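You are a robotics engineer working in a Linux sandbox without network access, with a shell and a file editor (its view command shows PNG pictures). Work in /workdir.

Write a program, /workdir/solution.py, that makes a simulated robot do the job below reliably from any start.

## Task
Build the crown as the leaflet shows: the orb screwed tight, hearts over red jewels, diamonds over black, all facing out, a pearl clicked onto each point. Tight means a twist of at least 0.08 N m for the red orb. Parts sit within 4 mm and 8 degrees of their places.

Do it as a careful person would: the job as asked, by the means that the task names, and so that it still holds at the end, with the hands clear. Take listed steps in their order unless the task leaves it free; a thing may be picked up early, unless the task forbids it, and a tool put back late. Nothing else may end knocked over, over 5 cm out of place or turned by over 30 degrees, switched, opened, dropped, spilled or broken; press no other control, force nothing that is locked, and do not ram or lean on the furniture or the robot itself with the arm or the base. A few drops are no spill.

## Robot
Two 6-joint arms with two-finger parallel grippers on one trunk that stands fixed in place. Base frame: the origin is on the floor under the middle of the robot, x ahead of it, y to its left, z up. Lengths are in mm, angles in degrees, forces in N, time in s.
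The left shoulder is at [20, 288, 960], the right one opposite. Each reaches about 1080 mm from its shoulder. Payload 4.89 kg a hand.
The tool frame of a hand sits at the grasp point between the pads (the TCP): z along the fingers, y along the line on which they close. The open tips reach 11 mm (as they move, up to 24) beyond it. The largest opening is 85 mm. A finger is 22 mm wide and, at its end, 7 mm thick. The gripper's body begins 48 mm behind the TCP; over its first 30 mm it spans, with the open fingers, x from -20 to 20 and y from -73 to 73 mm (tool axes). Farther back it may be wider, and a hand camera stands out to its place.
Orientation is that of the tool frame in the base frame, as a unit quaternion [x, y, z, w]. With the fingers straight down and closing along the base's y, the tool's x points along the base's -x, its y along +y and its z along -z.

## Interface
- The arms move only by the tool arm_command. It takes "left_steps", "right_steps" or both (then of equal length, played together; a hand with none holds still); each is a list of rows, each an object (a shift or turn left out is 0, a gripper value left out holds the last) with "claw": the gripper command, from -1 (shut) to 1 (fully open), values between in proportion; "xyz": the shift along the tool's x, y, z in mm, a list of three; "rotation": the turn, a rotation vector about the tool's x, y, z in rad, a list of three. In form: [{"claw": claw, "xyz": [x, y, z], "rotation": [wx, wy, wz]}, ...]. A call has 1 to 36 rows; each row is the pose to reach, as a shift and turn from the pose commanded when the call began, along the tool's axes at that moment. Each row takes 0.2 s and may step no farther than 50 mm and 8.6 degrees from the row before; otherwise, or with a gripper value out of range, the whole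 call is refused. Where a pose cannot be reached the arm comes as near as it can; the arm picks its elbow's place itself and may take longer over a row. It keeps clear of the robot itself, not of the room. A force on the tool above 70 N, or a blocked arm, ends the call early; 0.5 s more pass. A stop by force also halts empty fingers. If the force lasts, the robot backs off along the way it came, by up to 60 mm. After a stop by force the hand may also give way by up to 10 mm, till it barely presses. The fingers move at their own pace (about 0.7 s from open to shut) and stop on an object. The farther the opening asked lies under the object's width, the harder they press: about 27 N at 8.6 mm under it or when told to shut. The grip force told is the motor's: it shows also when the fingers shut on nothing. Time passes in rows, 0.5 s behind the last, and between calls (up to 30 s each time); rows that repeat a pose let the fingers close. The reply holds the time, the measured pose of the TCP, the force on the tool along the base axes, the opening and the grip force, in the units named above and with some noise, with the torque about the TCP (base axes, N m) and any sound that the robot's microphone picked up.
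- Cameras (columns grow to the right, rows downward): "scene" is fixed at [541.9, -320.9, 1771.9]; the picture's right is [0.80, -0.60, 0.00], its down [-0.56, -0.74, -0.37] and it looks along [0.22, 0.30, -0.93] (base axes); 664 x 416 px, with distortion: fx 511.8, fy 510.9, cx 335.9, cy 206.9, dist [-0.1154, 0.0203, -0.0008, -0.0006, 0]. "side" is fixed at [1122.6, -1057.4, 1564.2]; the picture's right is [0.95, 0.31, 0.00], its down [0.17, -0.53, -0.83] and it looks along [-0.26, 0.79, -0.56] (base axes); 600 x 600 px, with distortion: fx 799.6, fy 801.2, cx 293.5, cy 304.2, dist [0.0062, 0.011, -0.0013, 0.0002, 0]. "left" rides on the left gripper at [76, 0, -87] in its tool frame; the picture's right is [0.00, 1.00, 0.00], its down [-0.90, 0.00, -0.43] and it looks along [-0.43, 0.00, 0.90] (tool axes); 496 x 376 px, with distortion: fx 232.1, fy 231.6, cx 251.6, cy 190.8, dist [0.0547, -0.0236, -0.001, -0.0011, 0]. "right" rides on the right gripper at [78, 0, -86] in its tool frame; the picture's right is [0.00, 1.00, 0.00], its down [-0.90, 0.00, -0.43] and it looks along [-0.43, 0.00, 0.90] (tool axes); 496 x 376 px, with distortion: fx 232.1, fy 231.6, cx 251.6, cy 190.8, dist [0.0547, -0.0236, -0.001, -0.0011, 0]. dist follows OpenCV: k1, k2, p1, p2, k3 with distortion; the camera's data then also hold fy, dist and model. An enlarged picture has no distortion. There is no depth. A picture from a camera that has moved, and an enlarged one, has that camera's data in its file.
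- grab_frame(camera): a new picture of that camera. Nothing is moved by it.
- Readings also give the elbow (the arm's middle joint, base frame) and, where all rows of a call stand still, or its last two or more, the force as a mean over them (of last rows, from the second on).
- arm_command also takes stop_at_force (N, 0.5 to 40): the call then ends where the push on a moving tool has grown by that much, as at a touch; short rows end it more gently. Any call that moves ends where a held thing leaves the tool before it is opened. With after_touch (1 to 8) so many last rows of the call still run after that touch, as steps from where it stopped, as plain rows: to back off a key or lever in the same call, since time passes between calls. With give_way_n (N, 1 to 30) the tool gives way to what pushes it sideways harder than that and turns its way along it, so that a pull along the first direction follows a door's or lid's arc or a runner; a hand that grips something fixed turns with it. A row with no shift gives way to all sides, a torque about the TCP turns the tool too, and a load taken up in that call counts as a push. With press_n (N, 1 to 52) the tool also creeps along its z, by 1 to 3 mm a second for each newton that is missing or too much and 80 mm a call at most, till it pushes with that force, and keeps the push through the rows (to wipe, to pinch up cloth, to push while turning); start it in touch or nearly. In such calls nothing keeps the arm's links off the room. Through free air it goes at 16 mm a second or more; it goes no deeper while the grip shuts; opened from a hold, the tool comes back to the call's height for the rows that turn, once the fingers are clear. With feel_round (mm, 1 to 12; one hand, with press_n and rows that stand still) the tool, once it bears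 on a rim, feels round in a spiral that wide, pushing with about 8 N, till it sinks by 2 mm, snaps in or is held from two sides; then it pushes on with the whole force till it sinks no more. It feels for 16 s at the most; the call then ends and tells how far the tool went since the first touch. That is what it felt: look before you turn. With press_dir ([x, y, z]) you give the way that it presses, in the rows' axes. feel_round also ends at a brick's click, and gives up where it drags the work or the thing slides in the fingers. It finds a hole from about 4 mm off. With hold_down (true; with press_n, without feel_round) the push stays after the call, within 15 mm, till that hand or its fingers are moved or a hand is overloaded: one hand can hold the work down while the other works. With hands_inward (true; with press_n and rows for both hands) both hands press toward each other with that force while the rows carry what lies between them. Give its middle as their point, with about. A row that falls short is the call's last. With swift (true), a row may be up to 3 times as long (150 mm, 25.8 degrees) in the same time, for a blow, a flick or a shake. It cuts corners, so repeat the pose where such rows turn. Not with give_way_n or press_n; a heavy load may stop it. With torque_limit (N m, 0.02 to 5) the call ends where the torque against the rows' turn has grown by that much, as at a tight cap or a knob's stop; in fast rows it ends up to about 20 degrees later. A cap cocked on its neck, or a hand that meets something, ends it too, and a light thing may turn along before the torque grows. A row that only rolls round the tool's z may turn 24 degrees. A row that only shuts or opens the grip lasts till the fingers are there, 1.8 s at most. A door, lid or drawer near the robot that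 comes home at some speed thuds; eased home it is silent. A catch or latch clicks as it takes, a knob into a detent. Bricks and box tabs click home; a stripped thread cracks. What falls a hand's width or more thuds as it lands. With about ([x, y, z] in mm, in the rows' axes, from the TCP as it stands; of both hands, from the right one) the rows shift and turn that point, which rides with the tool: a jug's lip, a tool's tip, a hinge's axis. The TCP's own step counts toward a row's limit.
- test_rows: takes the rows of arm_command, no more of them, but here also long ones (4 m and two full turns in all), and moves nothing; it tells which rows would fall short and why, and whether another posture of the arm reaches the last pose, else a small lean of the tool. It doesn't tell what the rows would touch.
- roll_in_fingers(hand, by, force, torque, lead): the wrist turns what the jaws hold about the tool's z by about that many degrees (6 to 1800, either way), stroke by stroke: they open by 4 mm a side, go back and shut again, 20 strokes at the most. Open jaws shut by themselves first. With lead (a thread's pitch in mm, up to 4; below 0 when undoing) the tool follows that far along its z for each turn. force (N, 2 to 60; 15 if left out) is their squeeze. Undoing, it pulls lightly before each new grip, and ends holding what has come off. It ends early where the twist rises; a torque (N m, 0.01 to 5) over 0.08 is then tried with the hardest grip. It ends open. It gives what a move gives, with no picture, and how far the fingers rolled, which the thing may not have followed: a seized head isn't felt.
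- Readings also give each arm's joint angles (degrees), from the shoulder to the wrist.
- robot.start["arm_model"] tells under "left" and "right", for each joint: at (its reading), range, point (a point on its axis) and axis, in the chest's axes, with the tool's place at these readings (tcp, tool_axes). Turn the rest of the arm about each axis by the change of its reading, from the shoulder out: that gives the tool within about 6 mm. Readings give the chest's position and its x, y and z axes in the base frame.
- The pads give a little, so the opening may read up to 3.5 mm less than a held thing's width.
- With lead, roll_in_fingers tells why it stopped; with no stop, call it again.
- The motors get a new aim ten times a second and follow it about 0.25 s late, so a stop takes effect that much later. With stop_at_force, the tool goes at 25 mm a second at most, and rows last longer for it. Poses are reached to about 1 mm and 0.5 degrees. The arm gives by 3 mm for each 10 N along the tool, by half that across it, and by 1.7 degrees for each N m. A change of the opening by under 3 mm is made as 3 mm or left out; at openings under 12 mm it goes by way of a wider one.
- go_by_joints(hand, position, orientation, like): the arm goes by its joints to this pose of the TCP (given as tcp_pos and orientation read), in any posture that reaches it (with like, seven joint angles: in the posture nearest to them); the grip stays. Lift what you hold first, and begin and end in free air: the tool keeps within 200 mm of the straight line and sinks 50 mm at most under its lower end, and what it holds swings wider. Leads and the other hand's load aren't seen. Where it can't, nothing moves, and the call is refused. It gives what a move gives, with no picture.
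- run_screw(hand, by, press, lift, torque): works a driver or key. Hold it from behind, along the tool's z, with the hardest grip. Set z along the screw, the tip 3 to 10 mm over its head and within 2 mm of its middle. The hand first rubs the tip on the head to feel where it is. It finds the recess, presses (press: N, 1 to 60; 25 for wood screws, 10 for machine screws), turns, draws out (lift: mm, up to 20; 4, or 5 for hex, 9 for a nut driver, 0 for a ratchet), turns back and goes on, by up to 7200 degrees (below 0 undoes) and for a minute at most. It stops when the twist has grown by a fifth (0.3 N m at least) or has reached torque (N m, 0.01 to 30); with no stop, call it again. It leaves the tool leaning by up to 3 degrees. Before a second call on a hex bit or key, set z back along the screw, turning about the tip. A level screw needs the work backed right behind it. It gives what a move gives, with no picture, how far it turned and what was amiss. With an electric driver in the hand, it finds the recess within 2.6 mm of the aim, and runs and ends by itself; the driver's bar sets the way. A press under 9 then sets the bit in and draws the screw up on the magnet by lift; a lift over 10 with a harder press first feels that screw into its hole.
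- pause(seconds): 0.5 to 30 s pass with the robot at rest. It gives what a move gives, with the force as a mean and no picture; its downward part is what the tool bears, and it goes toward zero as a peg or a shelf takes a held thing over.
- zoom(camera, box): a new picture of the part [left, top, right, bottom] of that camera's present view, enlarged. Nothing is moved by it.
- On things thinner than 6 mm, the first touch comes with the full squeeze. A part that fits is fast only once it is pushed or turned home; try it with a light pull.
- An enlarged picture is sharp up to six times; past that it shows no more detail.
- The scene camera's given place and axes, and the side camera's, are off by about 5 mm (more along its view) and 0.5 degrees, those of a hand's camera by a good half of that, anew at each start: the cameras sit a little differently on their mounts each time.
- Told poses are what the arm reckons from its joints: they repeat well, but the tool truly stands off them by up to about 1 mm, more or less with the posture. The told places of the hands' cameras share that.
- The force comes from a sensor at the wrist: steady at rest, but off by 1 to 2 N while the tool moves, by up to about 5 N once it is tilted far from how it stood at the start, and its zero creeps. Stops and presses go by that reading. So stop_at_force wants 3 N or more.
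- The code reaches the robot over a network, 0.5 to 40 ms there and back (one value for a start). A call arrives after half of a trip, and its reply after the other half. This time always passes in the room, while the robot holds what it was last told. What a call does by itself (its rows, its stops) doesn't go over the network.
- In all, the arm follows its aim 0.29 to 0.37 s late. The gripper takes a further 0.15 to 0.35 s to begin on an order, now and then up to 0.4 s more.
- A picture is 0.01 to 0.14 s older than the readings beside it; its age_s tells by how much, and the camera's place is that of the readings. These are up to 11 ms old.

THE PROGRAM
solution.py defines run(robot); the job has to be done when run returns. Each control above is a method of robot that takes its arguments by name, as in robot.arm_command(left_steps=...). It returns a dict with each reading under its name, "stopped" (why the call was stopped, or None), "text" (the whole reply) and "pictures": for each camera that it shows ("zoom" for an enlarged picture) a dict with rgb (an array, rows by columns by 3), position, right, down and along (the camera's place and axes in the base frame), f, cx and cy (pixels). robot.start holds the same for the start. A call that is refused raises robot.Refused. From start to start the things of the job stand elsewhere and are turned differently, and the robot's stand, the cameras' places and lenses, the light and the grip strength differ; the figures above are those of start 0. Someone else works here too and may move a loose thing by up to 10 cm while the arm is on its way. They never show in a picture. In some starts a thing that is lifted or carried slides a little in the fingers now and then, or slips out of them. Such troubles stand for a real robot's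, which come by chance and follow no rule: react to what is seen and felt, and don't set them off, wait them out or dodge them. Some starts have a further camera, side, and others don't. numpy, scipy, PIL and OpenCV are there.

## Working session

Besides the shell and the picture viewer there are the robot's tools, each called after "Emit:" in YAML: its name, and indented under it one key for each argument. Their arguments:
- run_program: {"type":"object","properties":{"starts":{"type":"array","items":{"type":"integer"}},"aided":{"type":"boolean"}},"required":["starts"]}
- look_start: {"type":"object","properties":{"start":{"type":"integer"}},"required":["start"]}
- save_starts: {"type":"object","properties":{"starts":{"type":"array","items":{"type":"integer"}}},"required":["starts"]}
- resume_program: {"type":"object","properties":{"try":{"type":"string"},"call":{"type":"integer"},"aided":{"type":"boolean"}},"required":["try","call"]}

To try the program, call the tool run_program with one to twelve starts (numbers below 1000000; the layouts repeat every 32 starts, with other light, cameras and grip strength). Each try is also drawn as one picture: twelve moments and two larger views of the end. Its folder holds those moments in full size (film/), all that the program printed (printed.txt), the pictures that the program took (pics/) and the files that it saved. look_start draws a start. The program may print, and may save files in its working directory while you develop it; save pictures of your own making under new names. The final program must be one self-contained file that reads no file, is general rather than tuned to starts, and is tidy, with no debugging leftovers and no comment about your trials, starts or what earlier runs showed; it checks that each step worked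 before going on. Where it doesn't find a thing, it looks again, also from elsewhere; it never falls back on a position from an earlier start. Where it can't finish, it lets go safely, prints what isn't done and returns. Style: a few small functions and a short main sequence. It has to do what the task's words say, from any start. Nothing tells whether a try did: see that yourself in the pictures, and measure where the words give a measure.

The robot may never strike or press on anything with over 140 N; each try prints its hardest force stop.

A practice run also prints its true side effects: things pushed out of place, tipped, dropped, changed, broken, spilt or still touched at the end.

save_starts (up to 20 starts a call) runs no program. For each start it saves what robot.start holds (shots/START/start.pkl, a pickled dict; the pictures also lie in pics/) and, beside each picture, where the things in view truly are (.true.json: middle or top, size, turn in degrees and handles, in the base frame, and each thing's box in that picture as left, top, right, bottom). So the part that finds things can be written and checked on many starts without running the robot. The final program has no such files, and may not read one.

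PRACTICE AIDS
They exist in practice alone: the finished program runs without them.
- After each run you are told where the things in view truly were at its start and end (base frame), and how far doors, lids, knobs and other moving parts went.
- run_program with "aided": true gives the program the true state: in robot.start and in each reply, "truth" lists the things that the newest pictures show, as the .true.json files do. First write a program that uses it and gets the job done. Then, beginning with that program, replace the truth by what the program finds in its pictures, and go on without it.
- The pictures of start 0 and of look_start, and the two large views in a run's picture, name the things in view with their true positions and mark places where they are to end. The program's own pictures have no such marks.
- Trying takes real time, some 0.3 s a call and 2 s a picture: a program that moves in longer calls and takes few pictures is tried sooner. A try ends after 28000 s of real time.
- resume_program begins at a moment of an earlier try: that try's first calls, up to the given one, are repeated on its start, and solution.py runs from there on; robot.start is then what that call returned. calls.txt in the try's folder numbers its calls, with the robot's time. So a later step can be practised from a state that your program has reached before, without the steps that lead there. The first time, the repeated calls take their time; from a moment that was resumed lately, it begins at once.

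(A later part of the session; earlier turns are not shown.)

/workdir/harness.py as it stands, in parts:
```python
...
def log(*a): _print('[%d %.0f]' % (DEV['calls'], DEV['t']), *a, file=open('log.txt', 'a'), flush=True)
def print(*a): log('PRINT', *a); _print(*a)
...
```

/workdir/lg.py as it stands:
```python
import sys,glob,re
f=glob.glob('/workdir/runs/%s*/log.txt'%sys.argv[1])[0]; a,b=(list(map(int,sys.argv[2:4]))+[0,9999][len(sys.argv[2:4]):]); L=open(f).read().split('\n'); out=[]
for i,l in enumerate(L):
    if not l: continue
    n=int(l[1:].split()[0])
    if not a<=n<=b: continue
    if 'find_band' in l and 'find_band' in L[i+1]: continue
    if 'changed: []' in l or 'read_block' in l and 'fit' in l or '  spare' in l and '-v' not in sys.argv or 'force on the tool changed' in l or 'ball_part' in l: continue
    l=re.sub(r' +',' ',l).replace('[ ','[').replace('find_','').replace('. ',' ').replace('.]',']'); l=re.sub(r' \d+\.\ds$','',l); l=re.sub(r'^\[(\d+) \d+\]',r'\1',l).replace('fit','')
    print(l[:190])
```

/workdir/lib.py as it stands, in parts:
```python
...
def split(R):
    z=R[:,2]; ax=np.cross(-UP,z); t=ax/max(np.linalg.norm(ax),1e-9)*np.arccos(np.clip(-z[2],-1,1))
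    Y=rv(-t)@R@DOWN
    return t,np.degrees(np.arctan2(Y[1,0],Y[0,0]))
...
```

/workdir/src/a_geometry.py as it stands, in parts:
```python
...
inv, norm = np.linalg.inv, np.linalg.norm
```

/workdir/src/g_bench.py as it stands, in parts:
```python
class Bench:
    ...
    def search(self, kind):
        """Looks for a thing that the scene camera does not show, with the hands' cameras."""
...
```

Emit:
run_program:
  starts: [104,106,108,109,112,113,115,117,122,123,125,126]
  aided: true

```text
start 104: the program ran to its end; ended at 812 s after 365 calls; force stops 0; side effects: none; picture: runs/021_start104/film.png
truly, at the start (base frame, mm): crown band middle [819.0, 54.0, 776.0], turned -7.0 degrees; tall heart point middle [743.0, 275.0, 799.0], turned -100.0 degrees; short diamond point middle [756.0, -132.0, 788.0], turned -91.0 degrees; tall heart point middle [881.0, 250.0, 799.0], turned -100.0 degrees; short diamond point middle [812.0, 262.0, 788.0], turned -100.0 degrees; tall heart point middle [896.0, -135.0, 799.0], turned -91.0 degrees; short diamond point middle [826.0, -134.0, 788.0], turned -91.0 degrees; pearl middle [653.0, 112.0, 750.0], turned -68.0 degrees; pearl middle [634.0, -56.0, 750.0], turned -165.0 degrees; pearl middle [716.0, 357.0, 750.0], turned -89.0 degrees; pearl middle [986.0, -106.0, 750.0], turned -127.0 degrees; pearl middle [911.0, 445.0, 750.0], turned 147.0 degrees; pearl middle [816.0, -270.0, 750.0], turned 34.0 degrees; red orb middle [641.0, 4.0, 754.0], turned -146.0 degrees; slotted block middle [812.0, 262.0, 753.0], turned -100.0 degrees; slotted block middle [826.0, -134.0, 753.0], turned -91.0 degrees
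truly, at the end (base frame, mm): crown band middle [821.0, 53.0, 776.0], turned -110.0 degrees; tall heart point middle [879.0, 103.0, 818.0], turned 130.0 degrees; short diamond point middle [762.0, 4.0, 807.0], turned -50.0 degrees; tall heart point middle [834.0, -22.0, 818.0], turned 10.0 degrees; short diamond point middle [807.0, 129.0, 807.0], turned -170.0 degrees; tall heart point middle [749.0, 80.0, 818.0], turned -110.0 degrees; short diamond point middle [893.0, 27.0, 807.0], turned 69.0 degrees; pearl middle [807.0, 129.0, 852.0], turned -68.0 degrees; pearl middle [762.0, 4.0, 852.0], turned -166.0 degrees; pearl middle [749.0, 80.0, 874.0], turned -109.0 degrees; pearl middle [893.0, 27.0, 852.0], turned -106.0 degrees; pearl middle [879.0, 103.0, 874.0], turned 107.0 degrees; pearl middle [834.0, -22.0, 874.0], turned 54.0 degrees; red orb middle [821.0, 53.0, 823.0], turned 117.0 degrees
Trouble: the pearl is not where it was expected
The crown is built.

start 106: the program ran to its end; ended at 1115 s after 470 calls; force stops 0; side effects: none; picture: runs/021_start106/film.png
truly, at the start (base frame, mm): crown band middle [793.0, 13.0, 776.0], turned 96.0 degrees; tall heart point middle [750.0, 196.0, 799.0], turned -89.0 degrees; short diamond point middle [766.0, -153.0, 788.0], turned -90.0 degrees; tall heart point middle [890.0, 198.0, 799.0], turned -89.0 degrees; short diamond point middle [820.0, 197.0, 788.0], turned -89.0 degrees; tall heart point middle [906.0, -153.0, 799.0], turned -90.0 degrees; short diamond point middle [836.0, -153.0, 788.0], turned -90.0 degrees; pearl middle [642.0, 327.0, 750.0], turned 112.0 degrees; pearl middle [790.0, -252.0, 750.0], turned 142.0 degrees; pearl middle [842.0, 383.0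, 750.0], turned 79.0 degrees; pearl middle [995.0, -110.0, 750.0], turned 8.0 degrees; pearl middle [861.0, 288.0, 750.0], turned 38.0 degrees; pearl middle [930.0, -225.0, 750.0], turned 127.0 degrees; red orb middle [693.0, -236.0, 754.0], turned 164.0 degrees; slotted block middle [820.0, 197.0, 753.0], turned -89.0 degrees; slotted block middle [836.0, -153.0, 753.0], turned -90.0 degrees
truly, at the end (base frame, mm): crown band middle [799.0, 13.0, 776.0], turned 90.0 degrees; tall heart point middle [876.0, 13.0, 818.0], turned 90.0 degrees; short diamond point middle [723.0, 13.0, 807.0], turned -90.0 degrees; tall heart point middle [761.0, 80.0, 818.0], turned -150.0 degrees; short diamond point middle [838.0, -54.0, 808.0], turned 30.0 degrees; tall heart point middle [761.0, -53.0, 818.0], turned -30.0 degrees; short diamond point middle [838.0, 79.0, 807.0], turned 150.0 degrees; pearl middle [723.0, 13.0, 852.0], turned 91.0 degrees; pearl middle [761.0, -53.0, 874.0], turned 161.0 degrees; pearl middle [761.0, 80.0, 874.0], turned 59.0 degrees; pearl middle [839.0, -55.0, 852.0], turned 8.0 degrees; pearl middle [838.0, 79.0, 852.0], turned 18.0 degrees; pearl middle [820.0, -187.0, 755.0], turned -88.0 degrees; red orb middle [799.0, 13.0, 823.0], turned -157.0 degrees
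Trouble: the right hand was stopped: stopped in row 10 (right hand): the held thing left the tool; the commanded pose is now the measured one
Trouble: no pearl is to be seen
Trouble: no pearl is to be seen
Trouble: no pearl is to be seen
Trouble: no pearl is to be seen
Trouble: no pearl is to be seen
Not done: pearl

start 108: the program ran to its end; ended at 815 s after 355 calls; force stops 0; side effects: none; picture: runs/021_start108/film.png
truly, at the start (base frame, mm): crown band middle [763.0, 83.0, 776.0], turned -3.0 degrees; tall heart point middle [712.0, 276.0, 799.0], turned -99.0 degrees; short diamond point middle [758.0, -102.0, 788.0], turned -94.0 degrees; tall heart point middle [850.0, 255.0, 799.0], turned -99.0 degrees; short diamond point middle [781.0, 266.0, 788.0], turned -99.0 degrees; tall heart point middle [897.0, -111.0, 799.0], turned -94.0 degrees; short diamond point middle [827.0, -106.0, 788.0], turned -94.0 degrees; pearl middle [755.0, 429.0, 750.0], turned -76.0 degrees; pearl middle [905.0, -200.0, 750.0], turned -44.0 degrees; pearl middle [956.0, 179.0, 750.0], turned 65.0 degrees; pearl middle [853.0, -336.0, 750.0], turned 84.0 degrees; pearl middle [679.0, 394.0, 750.0], turned -19.0 degrees; pearl middle [841.0, -206.0, 750.0], turned -67.0 degrees; red orb middle [932.0, 88.0, 754.0], turned 19.0 degrees; slotted block middle [781.0, 266.0, 753.0], turned -99.0 degrees
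truly, at the end (base frame, mm): crown band middle [765.0, 83.0, 776.0], turned -40.0 degrees; tall heart point middle [739.0, 155.0, 818.0], turned -160.0 degrees; short diamond point middle [791.0, 11.0, 807.0], turned 20.0 degrees; tall heart point middle [840.0, 69.0, 818.0], turned 80.0 degrees; short diamond point middle [689.0, 97.0, 807.0], turned -100.0 degrees; tall heart point middle [715.0, 25.0, 818.0], turned -40.0 degrees; short diamond point middle [814.0, 142.0, 807.0], turned 140.0 degrees; pearl middle [689.0, 97.0, 852.0], turned -100.0 degrees; pearl middle [840.0, 69.0, 874.0], turned -14.0 degrees; pearl middle [814.0, 142.0, 852.0], turned 72.0 degrees; pearl middle [791.0, 11.0, 852.0], turned 109.0 degrees; pearl middle [715.0, 25.0, 874.0], turned -44.0 degrees; pearl middle [739.0, 155.0, 874.0], turned -36.0 degrees; red orb middle [765.0, 83.0, 823.0], turned 150.0 degrees
The crown is built.

start 109: the program ran to its end; ended at 1140 s after 475 calls; force stops 0; side effects: none; picture: runs/021_start109/film.png
truly, at the start (base frame, mm): crown band middle [865.0, 13.0, 776.0], turned -78.0 degrees; tall heart point middle [770.0, 181.0, 799.0], turned -75.0 degrees; short diamond point middle [683.0, -220.0, 788.0], turned -72.0 degrees; tall heart point middle [905.0, 218.0, 799.0], turned -75.0 degrees; short diamond point middle [837.0, 200.0, 788.0], turned -75.0 degrees; tall heart point middle [816.0, -177.0, 799.0], turned -72.0 degrees; short diamond point middle [749.0, -198.0, 788.0], turned -72.0 degrees; pearl middle [631.0, 200.0, 750.0], turned 5.0 degrees; pearl middle [622.0, -77.0, 750.0], turned 87.0 degrees; pearl middle [749.0, 365.0, 750.0], turned -9.0 degrees; pearl middle [945.0, -160.0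, 750.0], turned -64.0 degrees; pearl middle [719.0, -20.0, 750.0], turned 84.0 degrees; pearl middle [798.0, -304.0, 750.0], turned -90.0 degrees; red orb middle [638.0, 20.0, 754.0], turned 113.0 degrees; slotted block middle [749.0, -198.0, 753.0], turned -72.0 degrees; rib section middle [688.0, -521.0, 754.0], turned -82.0 degrees
truly, at the end (base frame, mm): crown band middle [867.0, 15.0, 776.0], turned 118.0 degrees; tall heart point middle [935.0, 50.0, 818.0], turned 118.0 degrees; short diamond point middle [799.0, -21.0, 807.0], turned -62.0 degrees; tall heart point middle [864.0, -62.0, 818.0], turned -2.0 degrees; short diamond point middle [870.0, 91.0, 807.0], turned 178.0 degrees; tall heart point middle [802.0, 55.0, 818.0], turned -122.0 degrees; short diamond point middle [932.0, -26.0, 807.0], turned 58.0 degrees; pearl middle [802.0, 55.0, 874.0], turned -6.0 degrees; pearl middle [799.0, -21.0, 852.0], turned 94.0 degrees; pearl middle [870.0, 91.0, 852.0], turned -41.0 degrees; pearl middle [935.0, 50.0, 874.0], turned -36.0 degrees; pearl middle [932.0, -26.0, 852.0], turned 93.0 degrees; pearl middle [864.0, -62.0, 874.0], turned -62.0 degrees; red orb middle [867.0, 15.0, 823.0], turned 47.0 degrees
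The crown is built.

start 112: the program ran to its end; ended at 799 s after 354 calls; force stops 0; side effects: none; picture: runs/021_start112/film.png
truly, at the start (base frame, mm): crown band middle [848.0, -95.0, 776.0], turned 21.0 degrees; tall heart point middle [748.0, 90.0, 799.0], turned -90.0 degrees; short diamond point middle [736.0, -342.0, 788.0], turned -76.0 degrees; tall heart point middle [888.0, 90.0, 799.0], turned -90.0 degrees; short diamond point middle [818.0, 90.0, 788.0], turned -90.0 degrees; tall heart point middle [872.0, -309.0, 799.0], turned -76.0 degrees; short diamond point middle [804.0, -325.0, 788.0], turned -76.0 degrees; pearl middle [927.0, 271.0, 750.0], turned 93.0 degrees; pearl middle [673.0, -416.0, 750.0], turned -157.0 degrees; pearl middle [640.0, 150.0, 750.0], turned 58.0 degrees; pearl middle [851.0, -501.0, 750.0], turned 42.0 degrees; pearl middle [685.0, 49.0, 750.0], turned 84.0 degrees; pearl middle [919.0, -436.0, 750.0], turned 7.0 degrees; red orb middle [661.0, -135.0, 754.0], turned -126.0 degrees; slotted block middle [804.0, -325.0, 753.0], turned -76.0 degrees; rib section middle [688.0, -621.0, 754.0], turned -82.0 degrees
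truly, at the end (base frame, mm): crown band middle [850.0, -94.0, 776.0], turned 11.0 degrees; tall heart point middle [907.0, -43.0, 818.0], turned 131.0 degrees; short diamond point middle [792.0, -144.0, 807.0], turned -49.0 degrees; tall heart point middle [865.0, -169.0, 818.0], turned 11.0 degrees; short diamond point middle [835.0, -18.0, 807.0], turned -169.0 degrees; tall heart point middle [777.0, -69.0, 818.0], turned -109.0 degrees; short diamond point middle [922.0, -118.0, 807.0], turned 71.0 degrees; pearl middle [907.0, -43.0, 874.0], turned 54.0 degrees; pearl middle [792.0, -144.0, 852.0], turned -136.0 degrees; pearl middle [777.0, -69.0, 874.0], turned 41.0 degrees; pearl middle [865.0, -169.0, 874.0], turned 84.0 degrees; pearl middle [835.0, -18.0, 852.0], turned 66.0 degrees; pearl middle [922.0, -118.0, 852.0], turned 28.0 degrees; red orb middle [850.0, -94.0, 823.0], turned -154.0 degrees
The crown is built.

start 113: the program ran to its end; ended at 907 s after 388 calls; force stops 0; side effects: none; picture: runs/021_start113/film.png
truly, at the start (base frame, mm): crown band middle [901.0, -23.0, 776.0], turned 96.0 degrees; tall heart point middle [694.0, 216.0, 799.0], turned -94.0 degrees; short diamond point middle [759.0, -246.0, 788.0], turned -83.0 degrees; tall heart point middle [834.0, 207.0, 799.0], turned -94.0 degrees; short diamond point middle [764.0, 211.0, 788.0], turned -94.0 degrees; tall heart point middle [898.0, -228.0, 799.0], turned -83.0 degrees; short diamond point middle [828.0, -237.0, 788.0], turned -83.0 degrees; pearl middle [736.0, 23.0, 750.0], turned -75.0 degrees; pearl middle [657.0, -277.0, 750.0], turned 157.0 degrees; pearl middle [752.0, 70.0, 750.0], turned 123.0 degrees; pearl middle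 [907.0, -157.0, 750.0], turned 169.0 degrees; pearl middle [684.0, 46.0, 750.0], turned -21.0 degrees; pearl middle [717.0, -79.0, 750.0], turned -19.0 degrees; red orb middle [710.0, -26.0, 754.0], turned -1.0 degrees; slotted block middle [764.0, 211.0, 753.0], turned -94.0 degrees; slotted block middle [828.0, -237.0, 753.0], turned -83.0 degrees
truly, at the end (base frame, mm): crown band middle [903.0, -23.0, 776.0], turned 8.0 degrees; tall heart point middle [963.0, 24.0, 818.0], turned 128.0 degrees; short diamond point middle [843.0, -70.0, 807.0], turned -52.0 degrees; tall heart point middle [914.0, -99.0, 818.0], turned 8.0 degrees; short diamond point middle [892.0, 53.0, 807.0], turned -172.0 degrees; tall heart point middle [832.0, 5.0, 818.0], turned -112.0 degrees; short diamond point middle [975.0, -52.0, 808.0], turned 68.0 degrees; pearl middle [963.0, 24.0, 874.0], turned -78.0 degrees; pearl middle [843.0, -70.0, 852.0], turned 177.0 degrees; pearl middle [892.0, 53.0, 852.0], turned 119.0 degrees; pearl middle [976.0, -53.0, 852.0], turned 108.0 degrees; pearl middle [832.0, 5.0, 874.0], turned -23.0 degrees; pearl middle [914.0, -99.0, 874.0], turned -22.0 degrees; red orb middle [903.0, -23.0, 823.0], turned 55.0 degrees
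The crown is built.

start 115: the program ran to its end; ended at 925 s after 400 calls; force stops 0; side effects: none; picture: runs/021_start115/film.png
truly, at the start (base frame, mm): crown band middle [866.0, 32.0, 776.0], turned -110.0 degrees; tall heart point middle [741.0, 206.0, 799.0], turned -81.0 degrees; short diamond point middle [782.0, -213.0, 788.0], turned -62.0 degrees; tall heart point middle [880.0, 227.0, 799.0], turned -81.0 degrees; short diamond point middle [810.0, 216.0, 788.0], turned -81.0 degrees; tall heart point middle [906.0, -148.0, 799.0], turned -62.0 degrees; short diamond point middle [844.0, -180.0, 788.0], turned -62.0 degrees; pearl middle [791.0, 412.0, 750.0], turned 88.0 degrees; pearl middle [689.0, -315.0, 750.0], turned -171.0 degrees; pearl middle [907.0, 337.0, 750.0], turned -30.0 degrees; pearl middle [889.0, -290.0, 750.0], turned 37.0 degrees; pearl middle [1007.0, 249.0, 750.0], turned 169.0 degrees; pearl middle [997.0, -231.0, 750.0], turned -107.0 degrees; red orb middle [698.0, -195.0, 754.0], turned -99.0 degrees; slotted block middle [844.0, -180.0, 753.0], turned -62.0 degrees; slotted block middle [810.0, 216.0, 753.0], turned -81.0 degrees
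truly, at the end (base frame, mm): crown band middle [867.0, 34.0, 776.0], turned -165.0 degrees; tall heart point middle [847.0, 108.0, 818.0], turned -165.0 degrees; short diamond point middle [793.0, 53.0, 807.0], turned -105.0 degrees; tall heart point middle [813.0, -21.0, 818.0], turned -45.0 degrees; short diamond point middle [921.0, 88.0, 807.0], turned 135.0 degrees; tall heart point middle [941.0, 14.0, 818.0], turned 75.0 degrees; short diamond point middle [887.0, -40.0, 807.0], turned 15.0 degrees; pearl middle [793.0, 53.0, 852.0], turned 49.0 degrees; pearl middle [813.0, -21.0, 874.0], turned -142.0 degrees; pearl middle [847.0, 108.0, 874.0], turned -41.0 degrees; pearl middle [887.0, -40.0, 852.0], turned 61.0 degrees; pearl middle [921.0, 88.0, 852.0], turned 154.0 degrees; pearl middle [941.0, 14.0, 874.0], turned -123.0 degrees; red orb middle [867.0, 34.0, 823.0], turned 162.0 degrees
Trouble: the right hand was stopped: stopped in row 4 (right hand): the held thing left the tool; the commanded pose is now the measured one
The crown is built.

start 117: the program ran to its end; ended at 778 s after 347 calls; force stops 0; side effects: none; picture: runs/021_start117/film.png
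truly, at the start (base frame, mm): crown band middle [808.0, 64.0, 776.0], turned 6.0 degrees; tall heart point middle [792.0, 243.0, 799.0], turned -87.0 degrees; short diamond point middle [743.0, -94.0, 788.0], turned -94.0 degrees; tall heart point middle [931.0, 251.0, 799.0], turned -87.0 degrees; short diamond point middle [862.0, 247.0, 788.0], turned -87.0 degrees; tall heart point middle [883.0, -105.0, 799.0], turned -94.0 degrees; short diamond point middle [813.0, -100.0, 788.0], turned -94.0 degrees; pearl middle [979.0, 347.0, 750.0], turned -55.0 degrees; pearl middle [985.0, -35.0, 750.0], turned -60.0 degrees; pearl middle [663.0, 229.0, 750.0], turned -161.0 degrees; pearl middle [794.0, -270.0, 750.0], turned 92.0 degrees; pearl middle [766.0, 412.0, 750.0], turned 144.0 degrees; pearl middle [754.0, -299.0, 750.0], turned 136.0 degrees; red orb middle [854.0, -252.0, 754.0], turned -27.0 degrees; slotted block middle [813.0, -100.0, 753.0], turned -94.0 degrees; slotted block middle [862.0, 247.0, 753.0], turned -87.0 degrees
truly, at the end (base frame, mm): crown band middle [808.0, 65.0, 776.0], turned -61.0 degrees; tall heart point middle [809.0, 142.0, 818.0], turned 179.0 degrees; short diamond point middle [742.0, 104.0, 807.0], turned -121.0 degrees; tall heart point middle [741.0, 28.0, 818.0], turned -61.0 degrees; short diamond point middle [875.0, 103.0, 807.0], turned 119.0 degrees; tall heart point middle [874.0, 26.0, 818.0], turned 60.0 degrees; short diamond point middle [807.0, -11.0, 807.0], turned 0.0 degrees; pearl middle [809.0, 142.0, 874.0], turned -65.0 degrees; pearl middle [875.0, 103.0, 852.0], turned -10.0 degrees; pearl middle [741.0, 28.0, 874.0], turned -174.0 degrees; pearl middle [874.0, 26.0, 874.0], turned 122.0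 degrees; pearl middle [742.0, 104.0, 852.0], turned 115.0 degrees; pearl middle [807.0, -11.0, 852.0], turned 167.0 degrees; red orb middle [808.0, 65.0, 823.0], turned 147.0 degrees
The crown is built.

start 122: the program ran to its end; ended at 1451 s after 586 calls; force stops 0; side effects: none; picture: runs/021_start122/film.png
truly, at the start (base frame, mm): crown band middle [895.0, -8.0, 776.0], turned -6.0 degrees; tall heart point middle [675.0, 191.0, 799.0], turned -100.0 degrees; short diamond point middle [752.0, -170.0, 788.0], turned -90.0 degrees; tall heart point middle [813.0, 167.0, 799.0], turned -100.0 degrees; short diamond point middle [744.0, 179.0, 788.0], turned -100.0 degrees; tall heart point middle [892.0, -171.0, 799.0], turned -90.0 degrees; short diamond point middle [822.0, -171.0, 788.0], turned -90.0 degrees; pearl middle [724.0, 315.0, 750.0], turned -41.0 degrees; pearl middle [955.0, -298.0, 750.0], turned -154.0 degrees; pearl middle [649.0, 317.0, 750.0], turned 9.0 degrees; pearl middle [755.0, -85.0, 750.0], turned -119.0 degrees; pearl middle [899.0, 154.0, 750.0], turned -158.0 degrees; pearl middle [814.0, -416.0, 750.0], turned -60.0 degrees; red orb middle [720.0, 65.0, 754.0], turned -81.0 degrees; slotted block middle [744.0, 179.0, 753.0], turned -100.0 degrees; slotted block middle [822.0, -171.0, 753.0], turned -90.0 degrees
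truly, at the end (base frame, mm): crown band middle [906.0, -7.0, 776.0], turned -137.0 degrees; tall heart point middle [980.0, 9.0, 818.0], turned 103.0 degrees; short diamond point middle [831.0, -24.0, 807.0], turned -77.0 degrees; tall heart point middle [883.0, -80.0, 818.0], turned -17.0 degrees; short diamond point middle [929.0, 66.0, 807.0], turned 163.0 degrees; tall heart point middle [854.0, 49.0, 818.0], turned -137.0 degrees; short diamond point middle [957.0, -64.0, 807.0], turned 43.0 degrees; pearl middle [831.0, -24.0, 852.0], turned -69.0 degrees; pearl middle [957.0, -64.0, 852.0], turned -122.0 degrees; pearl middle [854.0, 49.0, 874.0], turned -18.0 degrees; pearl middle [929.0, 66.0, 852.0], turned -125.0 degrees; pearl middle [959.0, 44.0, 767.0], turned 82.0 degrees; pearl middle [883.0, -80.0, 874.0], turned -24.0 degrees; red orb middle [906.0, -7.0, 823.0], turned 11.0 degrees
Trouble: the pearl is not in the fingers
Trouble: no pearl is to be seen
Trouble: no pearl is to be seen
Trouble: no pearl is to be seen
Trouble: no pearl is to be seen
Trouble: no pearl is to be seen
Not done: pearl

start 123: the program ran to its end; ended at 842 s after 368 calls; force stops 0; side effects: none; picture: runs/021_start123/film.png
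truly, at the start (base frame, mm): crown band middle [821.0, -23.0, 776.0], turned 7.0 degrees; tall heart point middle [745.0, 177.0, 799.0], turned -53.0 degrees; short diamond point middle [767.0, -196.0, 788.0], turned -90.0 degrees; tall heart point middle [856.0, 262.0, 799.0], turned -53.0 degrees; short diamond point middle [801.0, 219.0, 788.0], turned -53.0 degrees; tall heart point middle [907.0, -196.0, 799.0], turned -90.0 degrees; short diamond point middle [837.0, -196.0, 788.0], turned -90.0 degrees; pearl middle [738.0, 368.0, 750.0], turned 129.0 degrees; pearl middle [824.0, -278.0, 750.0], turned 4.0 degrees; pearl middle [633.0, -36.0, 750.0], turned -137.0 degrees; pearl middle [889.0, -299.0, 750.0], turned -108.0 degrees; pearl middle [943.0, 151.0, 750.0], turned -16.0 degrees; pearl middle [895.0, -367.0, 750.0], turned 51.0 degrees; red orb middle [652.0, -223.0, 754.0], turned -17.0 degrees; rib section middle [688.0, -521.0, 754.0], turned -82.0 degrees; slotted block middle [801.0, 219.0, 753.0], turned -53.0 degrees
truly, at the end (base frame, mm): crown band middle [823.0, -22.0, 776.0], turned -152.0 degrees; tall heart point middle [900.0, -25.0, 818.0], turned 88.0 degrees; short diamond point middle [746.0, -20.0, 807.0], turned -92.0 degrees; tall heart point middle [786.0, 45.0, 818.0], turned -152.0 degrees; short diamond point middle [859.0, -90.0, 807.0], turned 28.0 degrees; tall heart point middle [783.0, -88.0, 818.0], turned -32.0 degrees; short diamond point middle [863.0, 43.0, 807.0], turned 148.0 degrees; pearl middle [746.0, -20.0, 852.0], turned 80.0 degrees; pearl middle [859.0, -90.0, 852.0], turned 28.0 degrees; pearl middle [783.0, -87.0, 874.0], turned -141.0 degrees; pearl middle [786.0, 45.0, 874.0], turned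 -68.0 degrees; pearl middle [900.0, -25.0, 874.0], turned -46.0 degrees; pearl middle [863.0, 43.0, 852.0], turned 96.0 degrees; red orb middle [823.0, -22.0, 823.0], turned 35.0 degrees
The crown is built.

start 125: the program ran to its end; ended at 833 s after 353 calls; force stops 0; side effects: none; picture: runs/021_start125/film.png
truly, at the start (base frame, mm): crown band middle [838.0, -114.0, 776.0], turned 114.0 degrees; tall heart point middle [740.0, 143.0, 799.0], turned -95.0 degrees; short diamond point middle [694.0, -296.0, 788.0], turned -113.0 degrees; tall heart point middle [879.0, 131.0, 799.0], turned -95.0 degrees; short diamond point middle [809.0, 137.0, 788.0], turned -95.0 degrees; tall heart point middle [823.0, -352.0, 799.0], turned -113.0 degrees; short diamond point middle [759.0, -324.0, 788.0], turned -113.0 degrees; pearl middle [733.0, 40.0, 750.0], turned 82.0 degrees; pearl middle [670.0, -499.0, 750.0], turned -62.0 degrees; pearl middle [645.0, 224.0, 750.0], turned -167.0 degrees; pearl middle [635.0, -156.0, 750.0], turned -62.0 degrees; pearl middle [675.0, 57.0, 750.0], turned 79.0 degrees; pearl middle [812.0, -465.0, 750.0], turned 72.0 degrees; red orb middle [683.0, -30.0, 754.0], turned 87.0 degrees; slotted block middle [759.0, -324.0, 753.0], turned -113.0 degrees; slotted block middle [809.0, 137.0, 753.0], turned -95.0 degrees
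truly, at the end (base frame, mm): crown band middle [838.0, -111.0, 776.0], turned 5.0 degrees; tall heart point middle [900.0, -67.0, 818.0], turned 125.0 degrees; short diamond point middle [775.0, -155.0, 807.0], turned -55.0 degrees; tall heart point middle [844.0, -187.0, 818.0], turned 5.0 degrees; short diamond point middle [831.0, -35.0, 807.0], turned -175.0 degrees; tall heart point middle [768.0, -79.0, 818.0], turned -115.0 degrees; short diamond point middle [907.0, -143.0, 807.0], turned 65.0 degrees; pearl middle [900.0, -67.0, 874.0], turned 78.0 degrees; pearl middle [768.0, -79.0, 874.0], turned -27.0 degrees; pearl middle [831.0, -35.0, 852.0], turned 166.0 degrees; pearl middle [775.0, -155.0, 852.0], turned -67.0 degrees; pearl middle [907.0, -143.0, 852.0], turned 74.0 degrees; pearl middle [844.0, -187.0, 874.0], turned 87.0 degrees; red orb middle [838.0, -111.0, 823.0], turned 99.0 degrees
The crown is built.

start 126: the program ran to its end; ended at 550 s after 232 calls; force stops 0; side effects: none; picture: runs/021_start126/film.png
truly, at the start (base frame, mm): crown band middle [882.0, 6.0, 776.0], turned -57.0 degrees; tall heart point middle [805.0, 212.0, 799.0], turned -76.0 degrees; short diamond point middle [667.0, -189.0, 788.0], turned -84.0 degrees; tall heart point middle [941.0, 245.0, 799.0], turned -76.0 degrees; short diamond point middle [873.0, 228.0, 788.0], turned -76.0 degrees; tall heart point middle [807.0, -175.0, 799.0], turned -84.0 degrees; short diamond point middle [737.0, -182.0, 788.0], turned -84.0 degrees; pearl middle [687.0, 156.0, 750.0], turned 125.0 degrees; pearl middle [717.0, 13.0, 750.0], turned -180.0 degrees; pearl middle [919.0, 381.0, 750.0], turned -139.0 degrees; pearl middle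 [773.0, -444.0, 750.0], turned 122.0 degrees; pearl middle [707.0, 276.0, 750.0], turned 149.0 degrees; pearl middle [842.0, -307.0, 750.0], turned -65.0 degrees; red orb middle [904.0, -179.0, 754.0], turned -115.0 degrees; slotted block middle [737.0, -182.0, 753.0], turned -84.0 degrees
truly, at the end (base frame, mm): crown band middle [884.0, 5.0, 776.0], turned -59.0 degrees; tall heart point middle [687.0, -430.0, 786.0], turned 1.0 degrees; short diamond point middle [667.0, -189.0, 788.0], turned -84.0 degrees; tall heart point middle [941.0, 245.0, 799.0], turned -76.0 degrees; short diamond point middle [874.0, 229.0, 788.0], turned -76.0 degrees; tall heart point middle [818.0, -34.0, 818.0], turned -59.0 degrees; short diamond point middle [737.0, -182.0, 788.0], turned -84.0 degrees; pearl middle [687.0, 156.0, 750.0], turned 125.0 degrees; pearl middle [717.0, 13.0, 750.0], turned -180.0 degrees; pearl middle [919.0, 381.0, 750.0], turned -139.0 degrees; pearl middle [773.0, -444.0, 750.0], turned 122.0 degrees; pearl middle [707.0, 276.0, 750.0], turned 149.0 degrees; pearl middle [842.0, -307.0, 750.0], turned -65.0 degrees; red orb middle [884.0, 5.0, 823.0], turned -116.0 degrees
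Trouble: no heart can be brought to the crown
Trouble: no heart can be brought to the crown
Trouble: no heart can be brought to the crown
Trouble: no heart can be brought to the crown
Trouble: no heart can be brought to the crown
Not done: heart, heart, diamond, diamond, diamond, pearl, pearl, pearl, pearl, pearl, pearl
```

```bash
cd /workdir; python3 lg.py 021_start126 120 215 | cut -c1-160 | grep -v "band_band" | head -40; echo; python3 lg.py 021_start106 | grep -B7 -A4 "left the tool" | cut -c1-170 | head -14;  echo; python3 lg.py 021_start115 | grep -B6 -A6 "left the tool" | cut -c1-170 | head -15
```

```text
123 016_point_heart q 0.73 d [0.1 -1.2 1.3] [0.2 0.3 -0 ] err [0.7 -0.1 1.6] dyaw -0.1 lean 0.4/0
125 touch False off [-0.4 -0.2 0 ] F [0 -1.1 0.3] Tz -0.03 w 17.9
128 -> (True, 3.9)
128 put_on heart [814.6 -33.3 786.7]
130 017_held_point_heart q 0.79 d [-0.4 -0.3 -0.4] [0.1 0.3 0.4] err [0.2 0.7 0.2] dyaw 0.6 lean 0.3/0 
133 touch False off [-0.2 0.2 1 ] F [0 -1.7 3.3] Tz -0.03 w 3.9
136 019_point_heart q 0.53 d [0.5 0.1 1.1] [0.1 -0 -0.1] err [0.8 0.4 2.5] dyaw -0.2 lean 0.2/0
136 -> True
136 == survey; left: h h d d d p p p p p p
139 changed: [('heart point', [814, -33, 818], -60, 0)]
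139 take -0.70 right heart at [805.1 210.2 767 ] tilt 50 roll -99 -> [881.2 81.6 787.1] tilt 50 roll 160
142 020_point_heart q 0.72 d [-0.8 -2.3 0.2] [-0.1 0.1 -0.5] err [0.3 0.5 0.4] dyaw -0.5 lean 0.2/0
144 touch False off [0.1 -0.1 0.5] F [0.9 -1.8 1.1] Tz 0.01 w 17.9
147 -> (True, 6.0)
147 put_on heart [881.2 81.6 787.1]
152 021_held_point_heart q 0.67 d [-1.1 -3.5 -0.6] [-2.3 0.6 0.8] err [2.3 0.3 -0 ] dyaw 0.8 lean 2.5/1 
155 touch True off [-0.4 0.2 14.5] F [1.1 -0.8 -0.3] Tz 0.08 w 6.0
156 ! ['stopped in row 2 (right hand): it sank and bears again, or is held from two sides; the commanded pose is now the measured one']
156 FEEL dz -5.3 F [1.3 -0.6 0.9] w 6.0
157 -> False
157 put_on heart [880.8 81.8 787.3]
159 023_held_point_heart q 0.71 d [0.1 -0 -0.6] [1 0.1 0.2] err [3.2 1 -1.2] dyaw 0.9 lean 1.0/4 
162 touch True off [0.9 0 13.8] F [0.5 -0.8 -0.4] Tz 0.09 w 6.0
163 ! ['stopped in row 2 (right hand): it sank and bears again, or is held from two sides; the commanded pose is now the measured one']
163 FEEL dz -5.0 F [1.5 -0.6 0.6] w 6.0
164 -> False
164 put_on heart [880.8 81.9 787.2]
166 025_held_point_heart q 0.72 d [-0 -4.3 -0.3] [-1.8 0 -0 ] err [6 0.9 -0.7] dyaw 0.7 lean 1.6/5 
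169 touch True off [-0.6 0.2 15.9] F [1.2 -0.6 -0.4] Tz 0.04 w 6.0
170 ! ['stopped in row 2 (right hand): it sank and bears again, or is held from two sides; the commanded pose is now the measured one']
170 FEEL dz -7.8 F [1.5 -0.4 0.2] w 6.0
171 -> False
171 put_on heart [880.5 82 787 ]
173 027_held_point_heart q 0.72 d [-0 0.1 -0.7] [0.5 -0 -0 ] err [6 1 -2.2] dyaw 0.8 lean 0.4/7 
176 touch True off [0.4 0.8 15.1] F [0.8 -0.1 -0.6] Tz 0.03 w 6.0
177 ! ['stopped in row 2 (right hand): it sank and bears again, or is held from two sides; the commanded pose is now the measured one']
177 FEEL dz -8.1 F [1.8 0 0.4] w 6.0
178 -> False
178 put_on heart [881.3 82.2 787.1]
180 029_held_point_heart q 0.71 d [-0 0.1 -0.3] [0.9 -0.1 -0.1] err [6.5 0.1 -2 ] dyaw 1.1 lean 1.3/8 

292 == survey; left: p p
295 changed: [('heart point', [878, 9, 818], 90, 0), ('heart point', [763, 76, 818], -150, 0), ('amond point', [839, -57, 807], 30, 0), ('heart point', [762, -57, 818], -
295 take 0.08 right pearl at [937 -227.8 751 ] tilt 15 roll -4 -> [839.5 -53 854 ] tilt 15 roll 4
298 051_ball_pearl err [-0.4 0.9 -0.8] dyaw 0.0 lean 0.0/0
300 touch False off [0.1 0.4 0.4] F [0.3 -0.2 0.1] Tz 0.01 w 32.0
302 -> (True, 17.6)
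302 put_on pearl [839.5 -53 854 ]
303 ! ['heard: thud', 'stopped in row 10 (right hand): the held thing left the tool; the commanded pose is now the measured one']
303 PRINT Trouble: the right hand was stopped: stopped in row 10 (right hand): the held thing left the tool; the commanded pose is now the measured one
305 == survey; left: p p
308 changed: [('pearl', [820, -187, 755], -88, 139)]
308 take -0.10 right pearl at [1003 -111.8 751 ] tilt 30 roll -0 -> [839.5 -53 854 ] tilt 30 roll -6
311 052_ball_pearl err [-0.2 1 -0.6] dyaw 0.0 lean 0.0/0

339 changed: [('crown band', [871, 32, 776], -165, 0), ('heart point', [851, 106, 818], -165, 0), ('amond point', [797, 52, 807], -105, 0), ('pearl', [797, 52, 852], 49, 
339 take -0.07 right pearl at [999.9 -235 751 ] tilt 30 roll -3 -> [947.5 14.6 874.6] tilt 30 roll 7
342 061_ball_pearl err [-0.2 0.3 -0.6] dyaw 0.0 lean 0.0/0
344 touch False off [-0.5 0.2 0.6] F [0.3 -0.3 -1.5] Tz 0.05 w 32.5
346 -> (True, 17.2)
346 put_on pearl [947.5 14.6 874.6]
347 ! ['stopped in row 4 (right hand): the held thing left the tool; the commanded pose is now the measured one']
347 PRINT Trouble: the right hand was stopped: stopped in row 4 (right hand): the held thing left the tool; the commanded pose is now the measured one
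349 == survey; left: p
352 changed: [('pearl', [941, -214, 749], 174, 72)]
352 take -0.04 right pearl at [946 -220 751] tilt 30 roll 16 -> [947.5 14.6 874.6] tilt 30 roll 7
355 062_ball_pearl err [-0.7 0.2 -0.6] dyaw 0.0 lean 78.8/72
355 -> (False, 32.0)
355 rearrange 
```

```bash
cd /workdir; python3 lg.py 021_start122 | grep -B42 -A4 "not in the fingers" | grep -v band_band | cut -c1-150; python3 lg.py 021_start109 | grep -E "take|put_on|turn_crown|FEEL|-> False|rearr" | cut -c1-110 | tail -24
```

```text
328 step False off [0.6 0.1 14.8] F [-1.3 0.5 21.6] Tz -0.06 w 17.6
331 -> True
331 == survey; left: p p p
334 changed: [('pearl', [888, -84, 874], -18, 0)]
339 062_inspect_block_block q 0.55 d [-10.1 -0.7 -0.3] [0 0.1 -0.1] err [-0.1 -0.8 -0.8] dyaw -0.1 lean 0.1/0
339 read_block 
339 -> []
339 take 0.11 left pearl at [762.9 -87.8 751 ] tilt 15 roll -3 -> [913.6 67.6 852.8] tilt 15 roll -16
344 063_ball_pearl err [-0.6 -0.1 -0.3] dyaw 0.0 lean 0.0/0
346 touch False off [-0.7 -0.5 0.4] F [-0.6 -0.6 1.1] Tz 0.01 w 32.0
348 -> (True, 18.0)
348 put_on pearl [913.6 67.6 852.8]
350 064_held_ball_pearl q 0.39 d [-0.4 -0.7 0 ] [-0 0 0] err [-0.1 -0.2 0.2] dyaw 0.0 lean 0.4/0 
351 065_pin_diamond q 0.46 d [-0.2 -3.9 0.7] [2.3 -1.5 0.3] err [-1.5 0.9 0.8] dyaw 1.7 lean 2.5/0
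353 touch False off [-0.4 -0.6 0.7] F [-0.5 0.2 2.8] Tz -0.03 w 18.0
354 step False off [-0.4 -0.5 2.7] F [-0.4 -0.2 6.6] Tz -0.02 w 18.0
355 step False off [-0.2 -0.8 3.9] F [-0.8 -0.7 9.3] Tz 0.0 w 18.0
356 step False off [0.3 -1.2 5.5] F [-0.7 -0.9 10.6] Tz -0.01 w 18.0
357 ! ['heard: snap']
357 step False off [0.4 -1.3 12.8] F [-0.8 0 22.5] Tz -0.01 w 17.6
360 -> True
360 == survey; left: p p
363 changed: [('crown band', [903, -12, 776], -131, 0), ('heart point', [975, 12, 818], 109, 0), ('amond point', [831, -37, 807], -71, 0), ('heart poi
366 066_inspect_block_block q 0.55 d [-9.9 -0.8 -0.2] [0 0.1 -0.1] err [0.1 -0.8 -0.7] dyaw -0.1 lean 0.1/0
366 read_block 
366 -> []
366 take 0.00 left pearl at [902.9 154.2 751 ] tilt 30 roll -1 -> [975.5 18.1 876.2] tilt 30 roll -14
371 067_ball_pearl err [-0 -0.6 -0.3] dyaw 0.0 lean 0.0/0
373 touch False off [-0.1 -0.4 0.5] F [-0.9 -0.2 1.7] Tz -0.03 w 32.4
375 -> (True, 18.0)
375 put_on pearl [975.5 18.1 876.2]
377 068_held_ball_pearl q 0.34 d [-0.1 -0.5 0 ] [0 -0 0] err [0.6 -0.4 -0.1] dyaw 0.0 lean 0.7/1 
378 069_pin_heart q 0.74 d [-3.8 -4.2 -0.2] [0.3 0.9 0.8] err [-1.9 0.9 1.3] dyaw 1.9 lean 0.4/0
380 touch False off [-0.2 -0.1 2.7] F [-1.1 -0.2 4.5] Tz 0.02 w 18.0
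381 step False off [0.5 -0.1 5.3] F [-0.7 -0.5 8.3] Tz 0.01 w 18.0
382 step False off [0.9 -0.2 6.7] F [-1.7 -0.6 10.5] Tz 0.05 w 18.0
383 step False off [0.6 -0.2 8.8] F [-0.4 -1.2 14.3] Tz 0.08 w 18.0
384 step False off [0.5 -0.3 10.4] F [-0.1 0 15.7] Tz 0.01 w 18.0
385 step False off [0.1 0.1 12 ] F [-1.5 0 16.5] Tz -0.05 w 17.6
386 step False off [0.5 2.6 14.2] F [-9 7.1 22.9] Tz 0.19 w 17.6
387 step False off [0.1 2.1 8 ] F [-4.1 5.1 13 ] Tz 0.05 w 17.6
391 PRINT Trouble: the pearl is not in the fingers
393 == survey; left: p p
396 changed: [('crown band', [908, -10, 776], -137, 0), ('heart point', [983, 7, 818], 103, 0), ('amond point', [833, -26, 807], -77, 0), ('heart poin
399 take -0.03 right pearl at [968.9 -299.8 751 ] tilt 30 roll 1 -> [959.5 -65.5 853.8] tilt 30 roll 19
199 take 0.00 right diamond at [682.3 -221.2 767 ] tilt 20 roll 93 -> [823.9 -49.5 786.5] tilt 20 roll 126
209 put_on diamond [823.9 -49.5 786.5]
223 take -0.07 left diamond at [839.8 197.6 767 ] tilt 15 roll -63 -> [832.8 81.9 786.7] tilt 15 roll -136
230 put_on diamond [832.8 81.9 786.7]
245 turn_crown 
254 take -0.01 right diamond at [749 -199.9 767 ] tilt 15 roll 94 -> [931 -27.7 787.4] tilt 15 roll -137
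264 put_on diamond [931 -27.7 787.4]
285 take 0.35 left pearl at [639.9 177.5 751 ] tilt 15 roll 0 -> [801.6 56.2 875 ] tilt 15 roll -6
287 take 0.36 left pearl at [633.1 199.2 750.8] tilt 15 roll -2 -> [801.6 56.2 875 ] tilt 15 roll -6
293 put_on pearl [801.6 56.2 875 ]
316 take 0.32 right pearl at [631.9 -100.5 751 ] tilt 15 roll 3 -> [798.9 -21.7 853.3] tilt 15 roll 8
321 take 0.32 right pearl at [622.3 -76.7 751 ] tilt 15 roll 0 -> [798.9 -21.7 853.3] tilt 15 roll 8
327 put_on pearl [798.9 -21.7 853.3]
350 take 0.27 left pearl at [759.9 343.5 751 ] tilt 15 roll -5 -> [876.7 90.2 853.4] tilt 15 roll 0
352 take 0.28 left pearl at [750.9 365.3 751 ] tilt 15 roll 4 -> [876.7 90.2 853.4] tilt 15 roll -10
358 put_on pearl [876.7 90.2 853.4]
380 take 0.22 right pearl at [808 -328 751] tilt 15 roll 3 -> [870.1 -66.1 875.6] tilt 15 roll 13
385 take 0.23 right pearl at [797.7 -303.7 750.7] tilt 15 roll 1 -> [870.1 -66.1 875.6] tilt 15 roll 13
391 put_on pearl [870.1 -66.1 875.6]
414 take 0.12 right pearl at [727.9 -42.5 751 ] tilt 30 roll 1 -> [937.9 -27 852.7] tilt 30 roll 12
419 take 0.11 right pearl at [719.1 -20.6 750.7] tilt 30 roll -1 -> [937.9 -27 852.7] tilt 30 roll 12
425 put_on pearl [937.9 -27 852.7]
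453 take -0.03 right pearl at [942 -164 751] tilt 30 roll 2 -> [938.2 51.7 875.1] tilt 30 roll 17
459 put_on pearl [938.2 51.7 875.1]
```

```bash
cd /workdir; export OMP_NUM_THREADS=1; python3 vf.py 021_start126 17 21 23 29 22 30 -s400; python3 lg.py 021_start126 150 157 -v| cut -c1-150
```

```text
152 021_held_point_heart q 0.67 d [-1.1 -3.5 -0.6] [-2.3 0.6 0.8] err [2.3 0.3 -0 ] dyaw 0.8 lean 2.5/1 
153 022_band_band q 0.92 d [-0.7 -0.1 1.3] [-0 0 -0.1] err [-0.4 0.8 1.8] dyaw -0.2 lean 0.1/0
155 touch True off [-0.4 0.2 14.5] F [1.1 -0.8 -0.3] Tz 0.08 w 6.0
156 ! ['stopped in row 2 (right hand): it sank and bears again, or is held from two sides; the commanded pose is now the measured one']
156 FEEL dz -5.3 F [1.3 -0.6 0.9] w 6.0
157 -> False
157 put_on heart [880.8 81.8 787.3]
```

View /workdir/v/a.png

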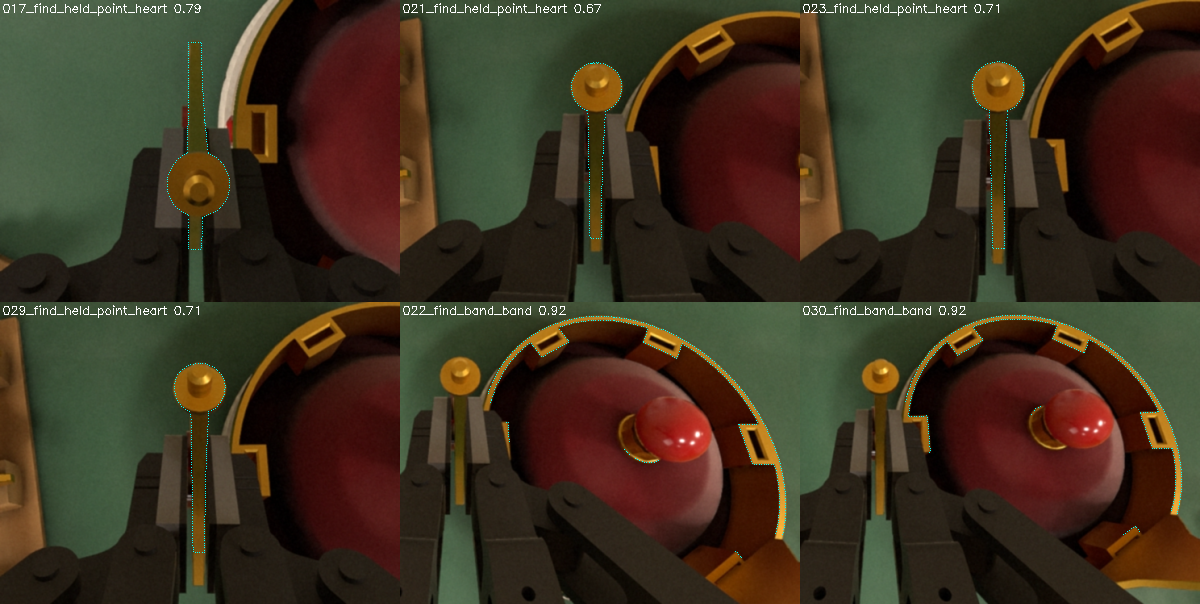

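```bash
cd /workdir; cat > st2.py <<'E'
import sys,glob,re
import numpy as np
num=lambda s:np.array(s.split(),float)
out=[]
for f in sorted(sum([glob.glob('/workdir/runs/%s*/log.txt'%r) for r in sys.argv[1:]],[])):
    cur=None
    for l in open(f):
        if ' take ' in l: tilt=re.findall(r'tilt (\S+)',l)[-1]; cur=None
        if 'put_on pearl' in l: cur=dict(run=f.split('/')[-2][9:],n=l[1:].split()[0],tilt=int(tilt),st=[],feel=0,snap=0); out.append(cur)
        if not cur: continue
        e=re.search(r'err \[(.*?)\]',l); o=re.search(r'off \[(.*?)\] F \[(.*?)\]',l)
        if 'held_ball' in l and e: cur['b']=num(e[1])
        if '_pin_' in l and e: cur['p']=num(e[1])
        if ' touch ' in l: cur['t']=(num(o[1])[2]-2,num(o[2])[2])
        if ' step ' in l: cur['st'].append((num(o[1])[2],*num(o[2])))
        if 'FEEL' in l: cur['feel']=1
        if 'snap' in l: cur['snap']=1
        if 'survey' in l: cur=None
out=[c for c in out if 't' in c and 'b' in c and 'p' in c]
for c in out:
    c['e']=np.linalg.norm((c['p']-c['b'])[:2]); c['z']=c['st'][0][0]-7 if c['st'] else 0; c['lat']=max([np.hypot(*s[1:3]) for s in c['st']],default=0)
    if c['e']>2.3 or c['feel'] or not c['snap'] or len(c['st'])>6 or c['z']>-2.8 or c['lat']>6: print(c['run'],c['n'],'tilt',c['tilt'],'err %.1f dz %.1f touch %.1f/%.1f z7 %.1f lat %.1f'%(c['e'],(c['p']-c['b'])[2],*c['t'],c['z'],c['lat']),'steps',len(c['st']),'feel',c['feel'],'snap',c['snap'])
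for t in (15,30,45):
    v=[c['e'] for c in out if abs(c['tilt']-t)<8]
    if v: print(t,len(v),'err med %.1f p90 %.1f'%(np.median(v),np.percentile(v,90)))
print('z7',np.percentile([c['z'] for c in out if c['st']],[5,50,95]),'steps',np.bincount([len(c['st']) for c in out]),'maxF',np.percentile([max(s[3] for s in c['st']) for c in out if c['st']],[5,50,95]))
E
python3 st2.py 018 020 021
```

```text
57 350 tilt 15 err 2.7 dz 1.9 touch -1.5/1.9 z7 -4.5 lat 1.0 steps 4 feel 0 snap 1
60 364 tilt 15 err 2.6 dz 2.1 touch -1.1/2.6 z7 -4.4 lat 0.9 steps 4 feel 0 snap 1
64 493 tilt 15 err 3.1 dz -1.4 touch -0.2/3.2 z7 -2.8 lat 7.8 steps 4 feel 0 snap 1
64 560 tilt 15 err 3.5 dz -1.7 touch 2.3/7.7 z7 0.2 lat 2.9 steps 6 feel 0 snap 1
64 584 tilt 30 err 3.2 dz 2.0 touch 0.3/4.8 z7 -4.1 lat 1.2 steps 5 feel 0 snap 1
66 404 tilt 45 err 12.7 dz 1.3 touch -1.6/-0.3 z7 -7.5 lat 11.4 steps 14 feel 0 snap 0
113 371 tilt 30 err 2.5 dz 1.2 touch -1.8/4.2 z7 -4.4 lat 1.8 steps 5 feel 0 snap 1
122 375 tilt 30 err 2.8 dz 1.4 touch 0.7/4.5 z7 -1.7 lat 11.5 steps 7 feel 0 snap 0
123 352 tilt 30 err 2.3 dz 0.8 touch 0.4/6.1 z7 -4.0 lat 2.4 steps 5 feel 0 snap 1
15 87 err med 1.0 p90 2.1
30 16 err med 1.3 p90 2.6
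45 1 err med 12.7 p90 12.7
z7 [-4.8 -4.2 -3.4] steps [ 0  0  0 21 59 21  1  1  0  0  0  0  0  0  1] maxF [13.415 18.45  26.055]
```

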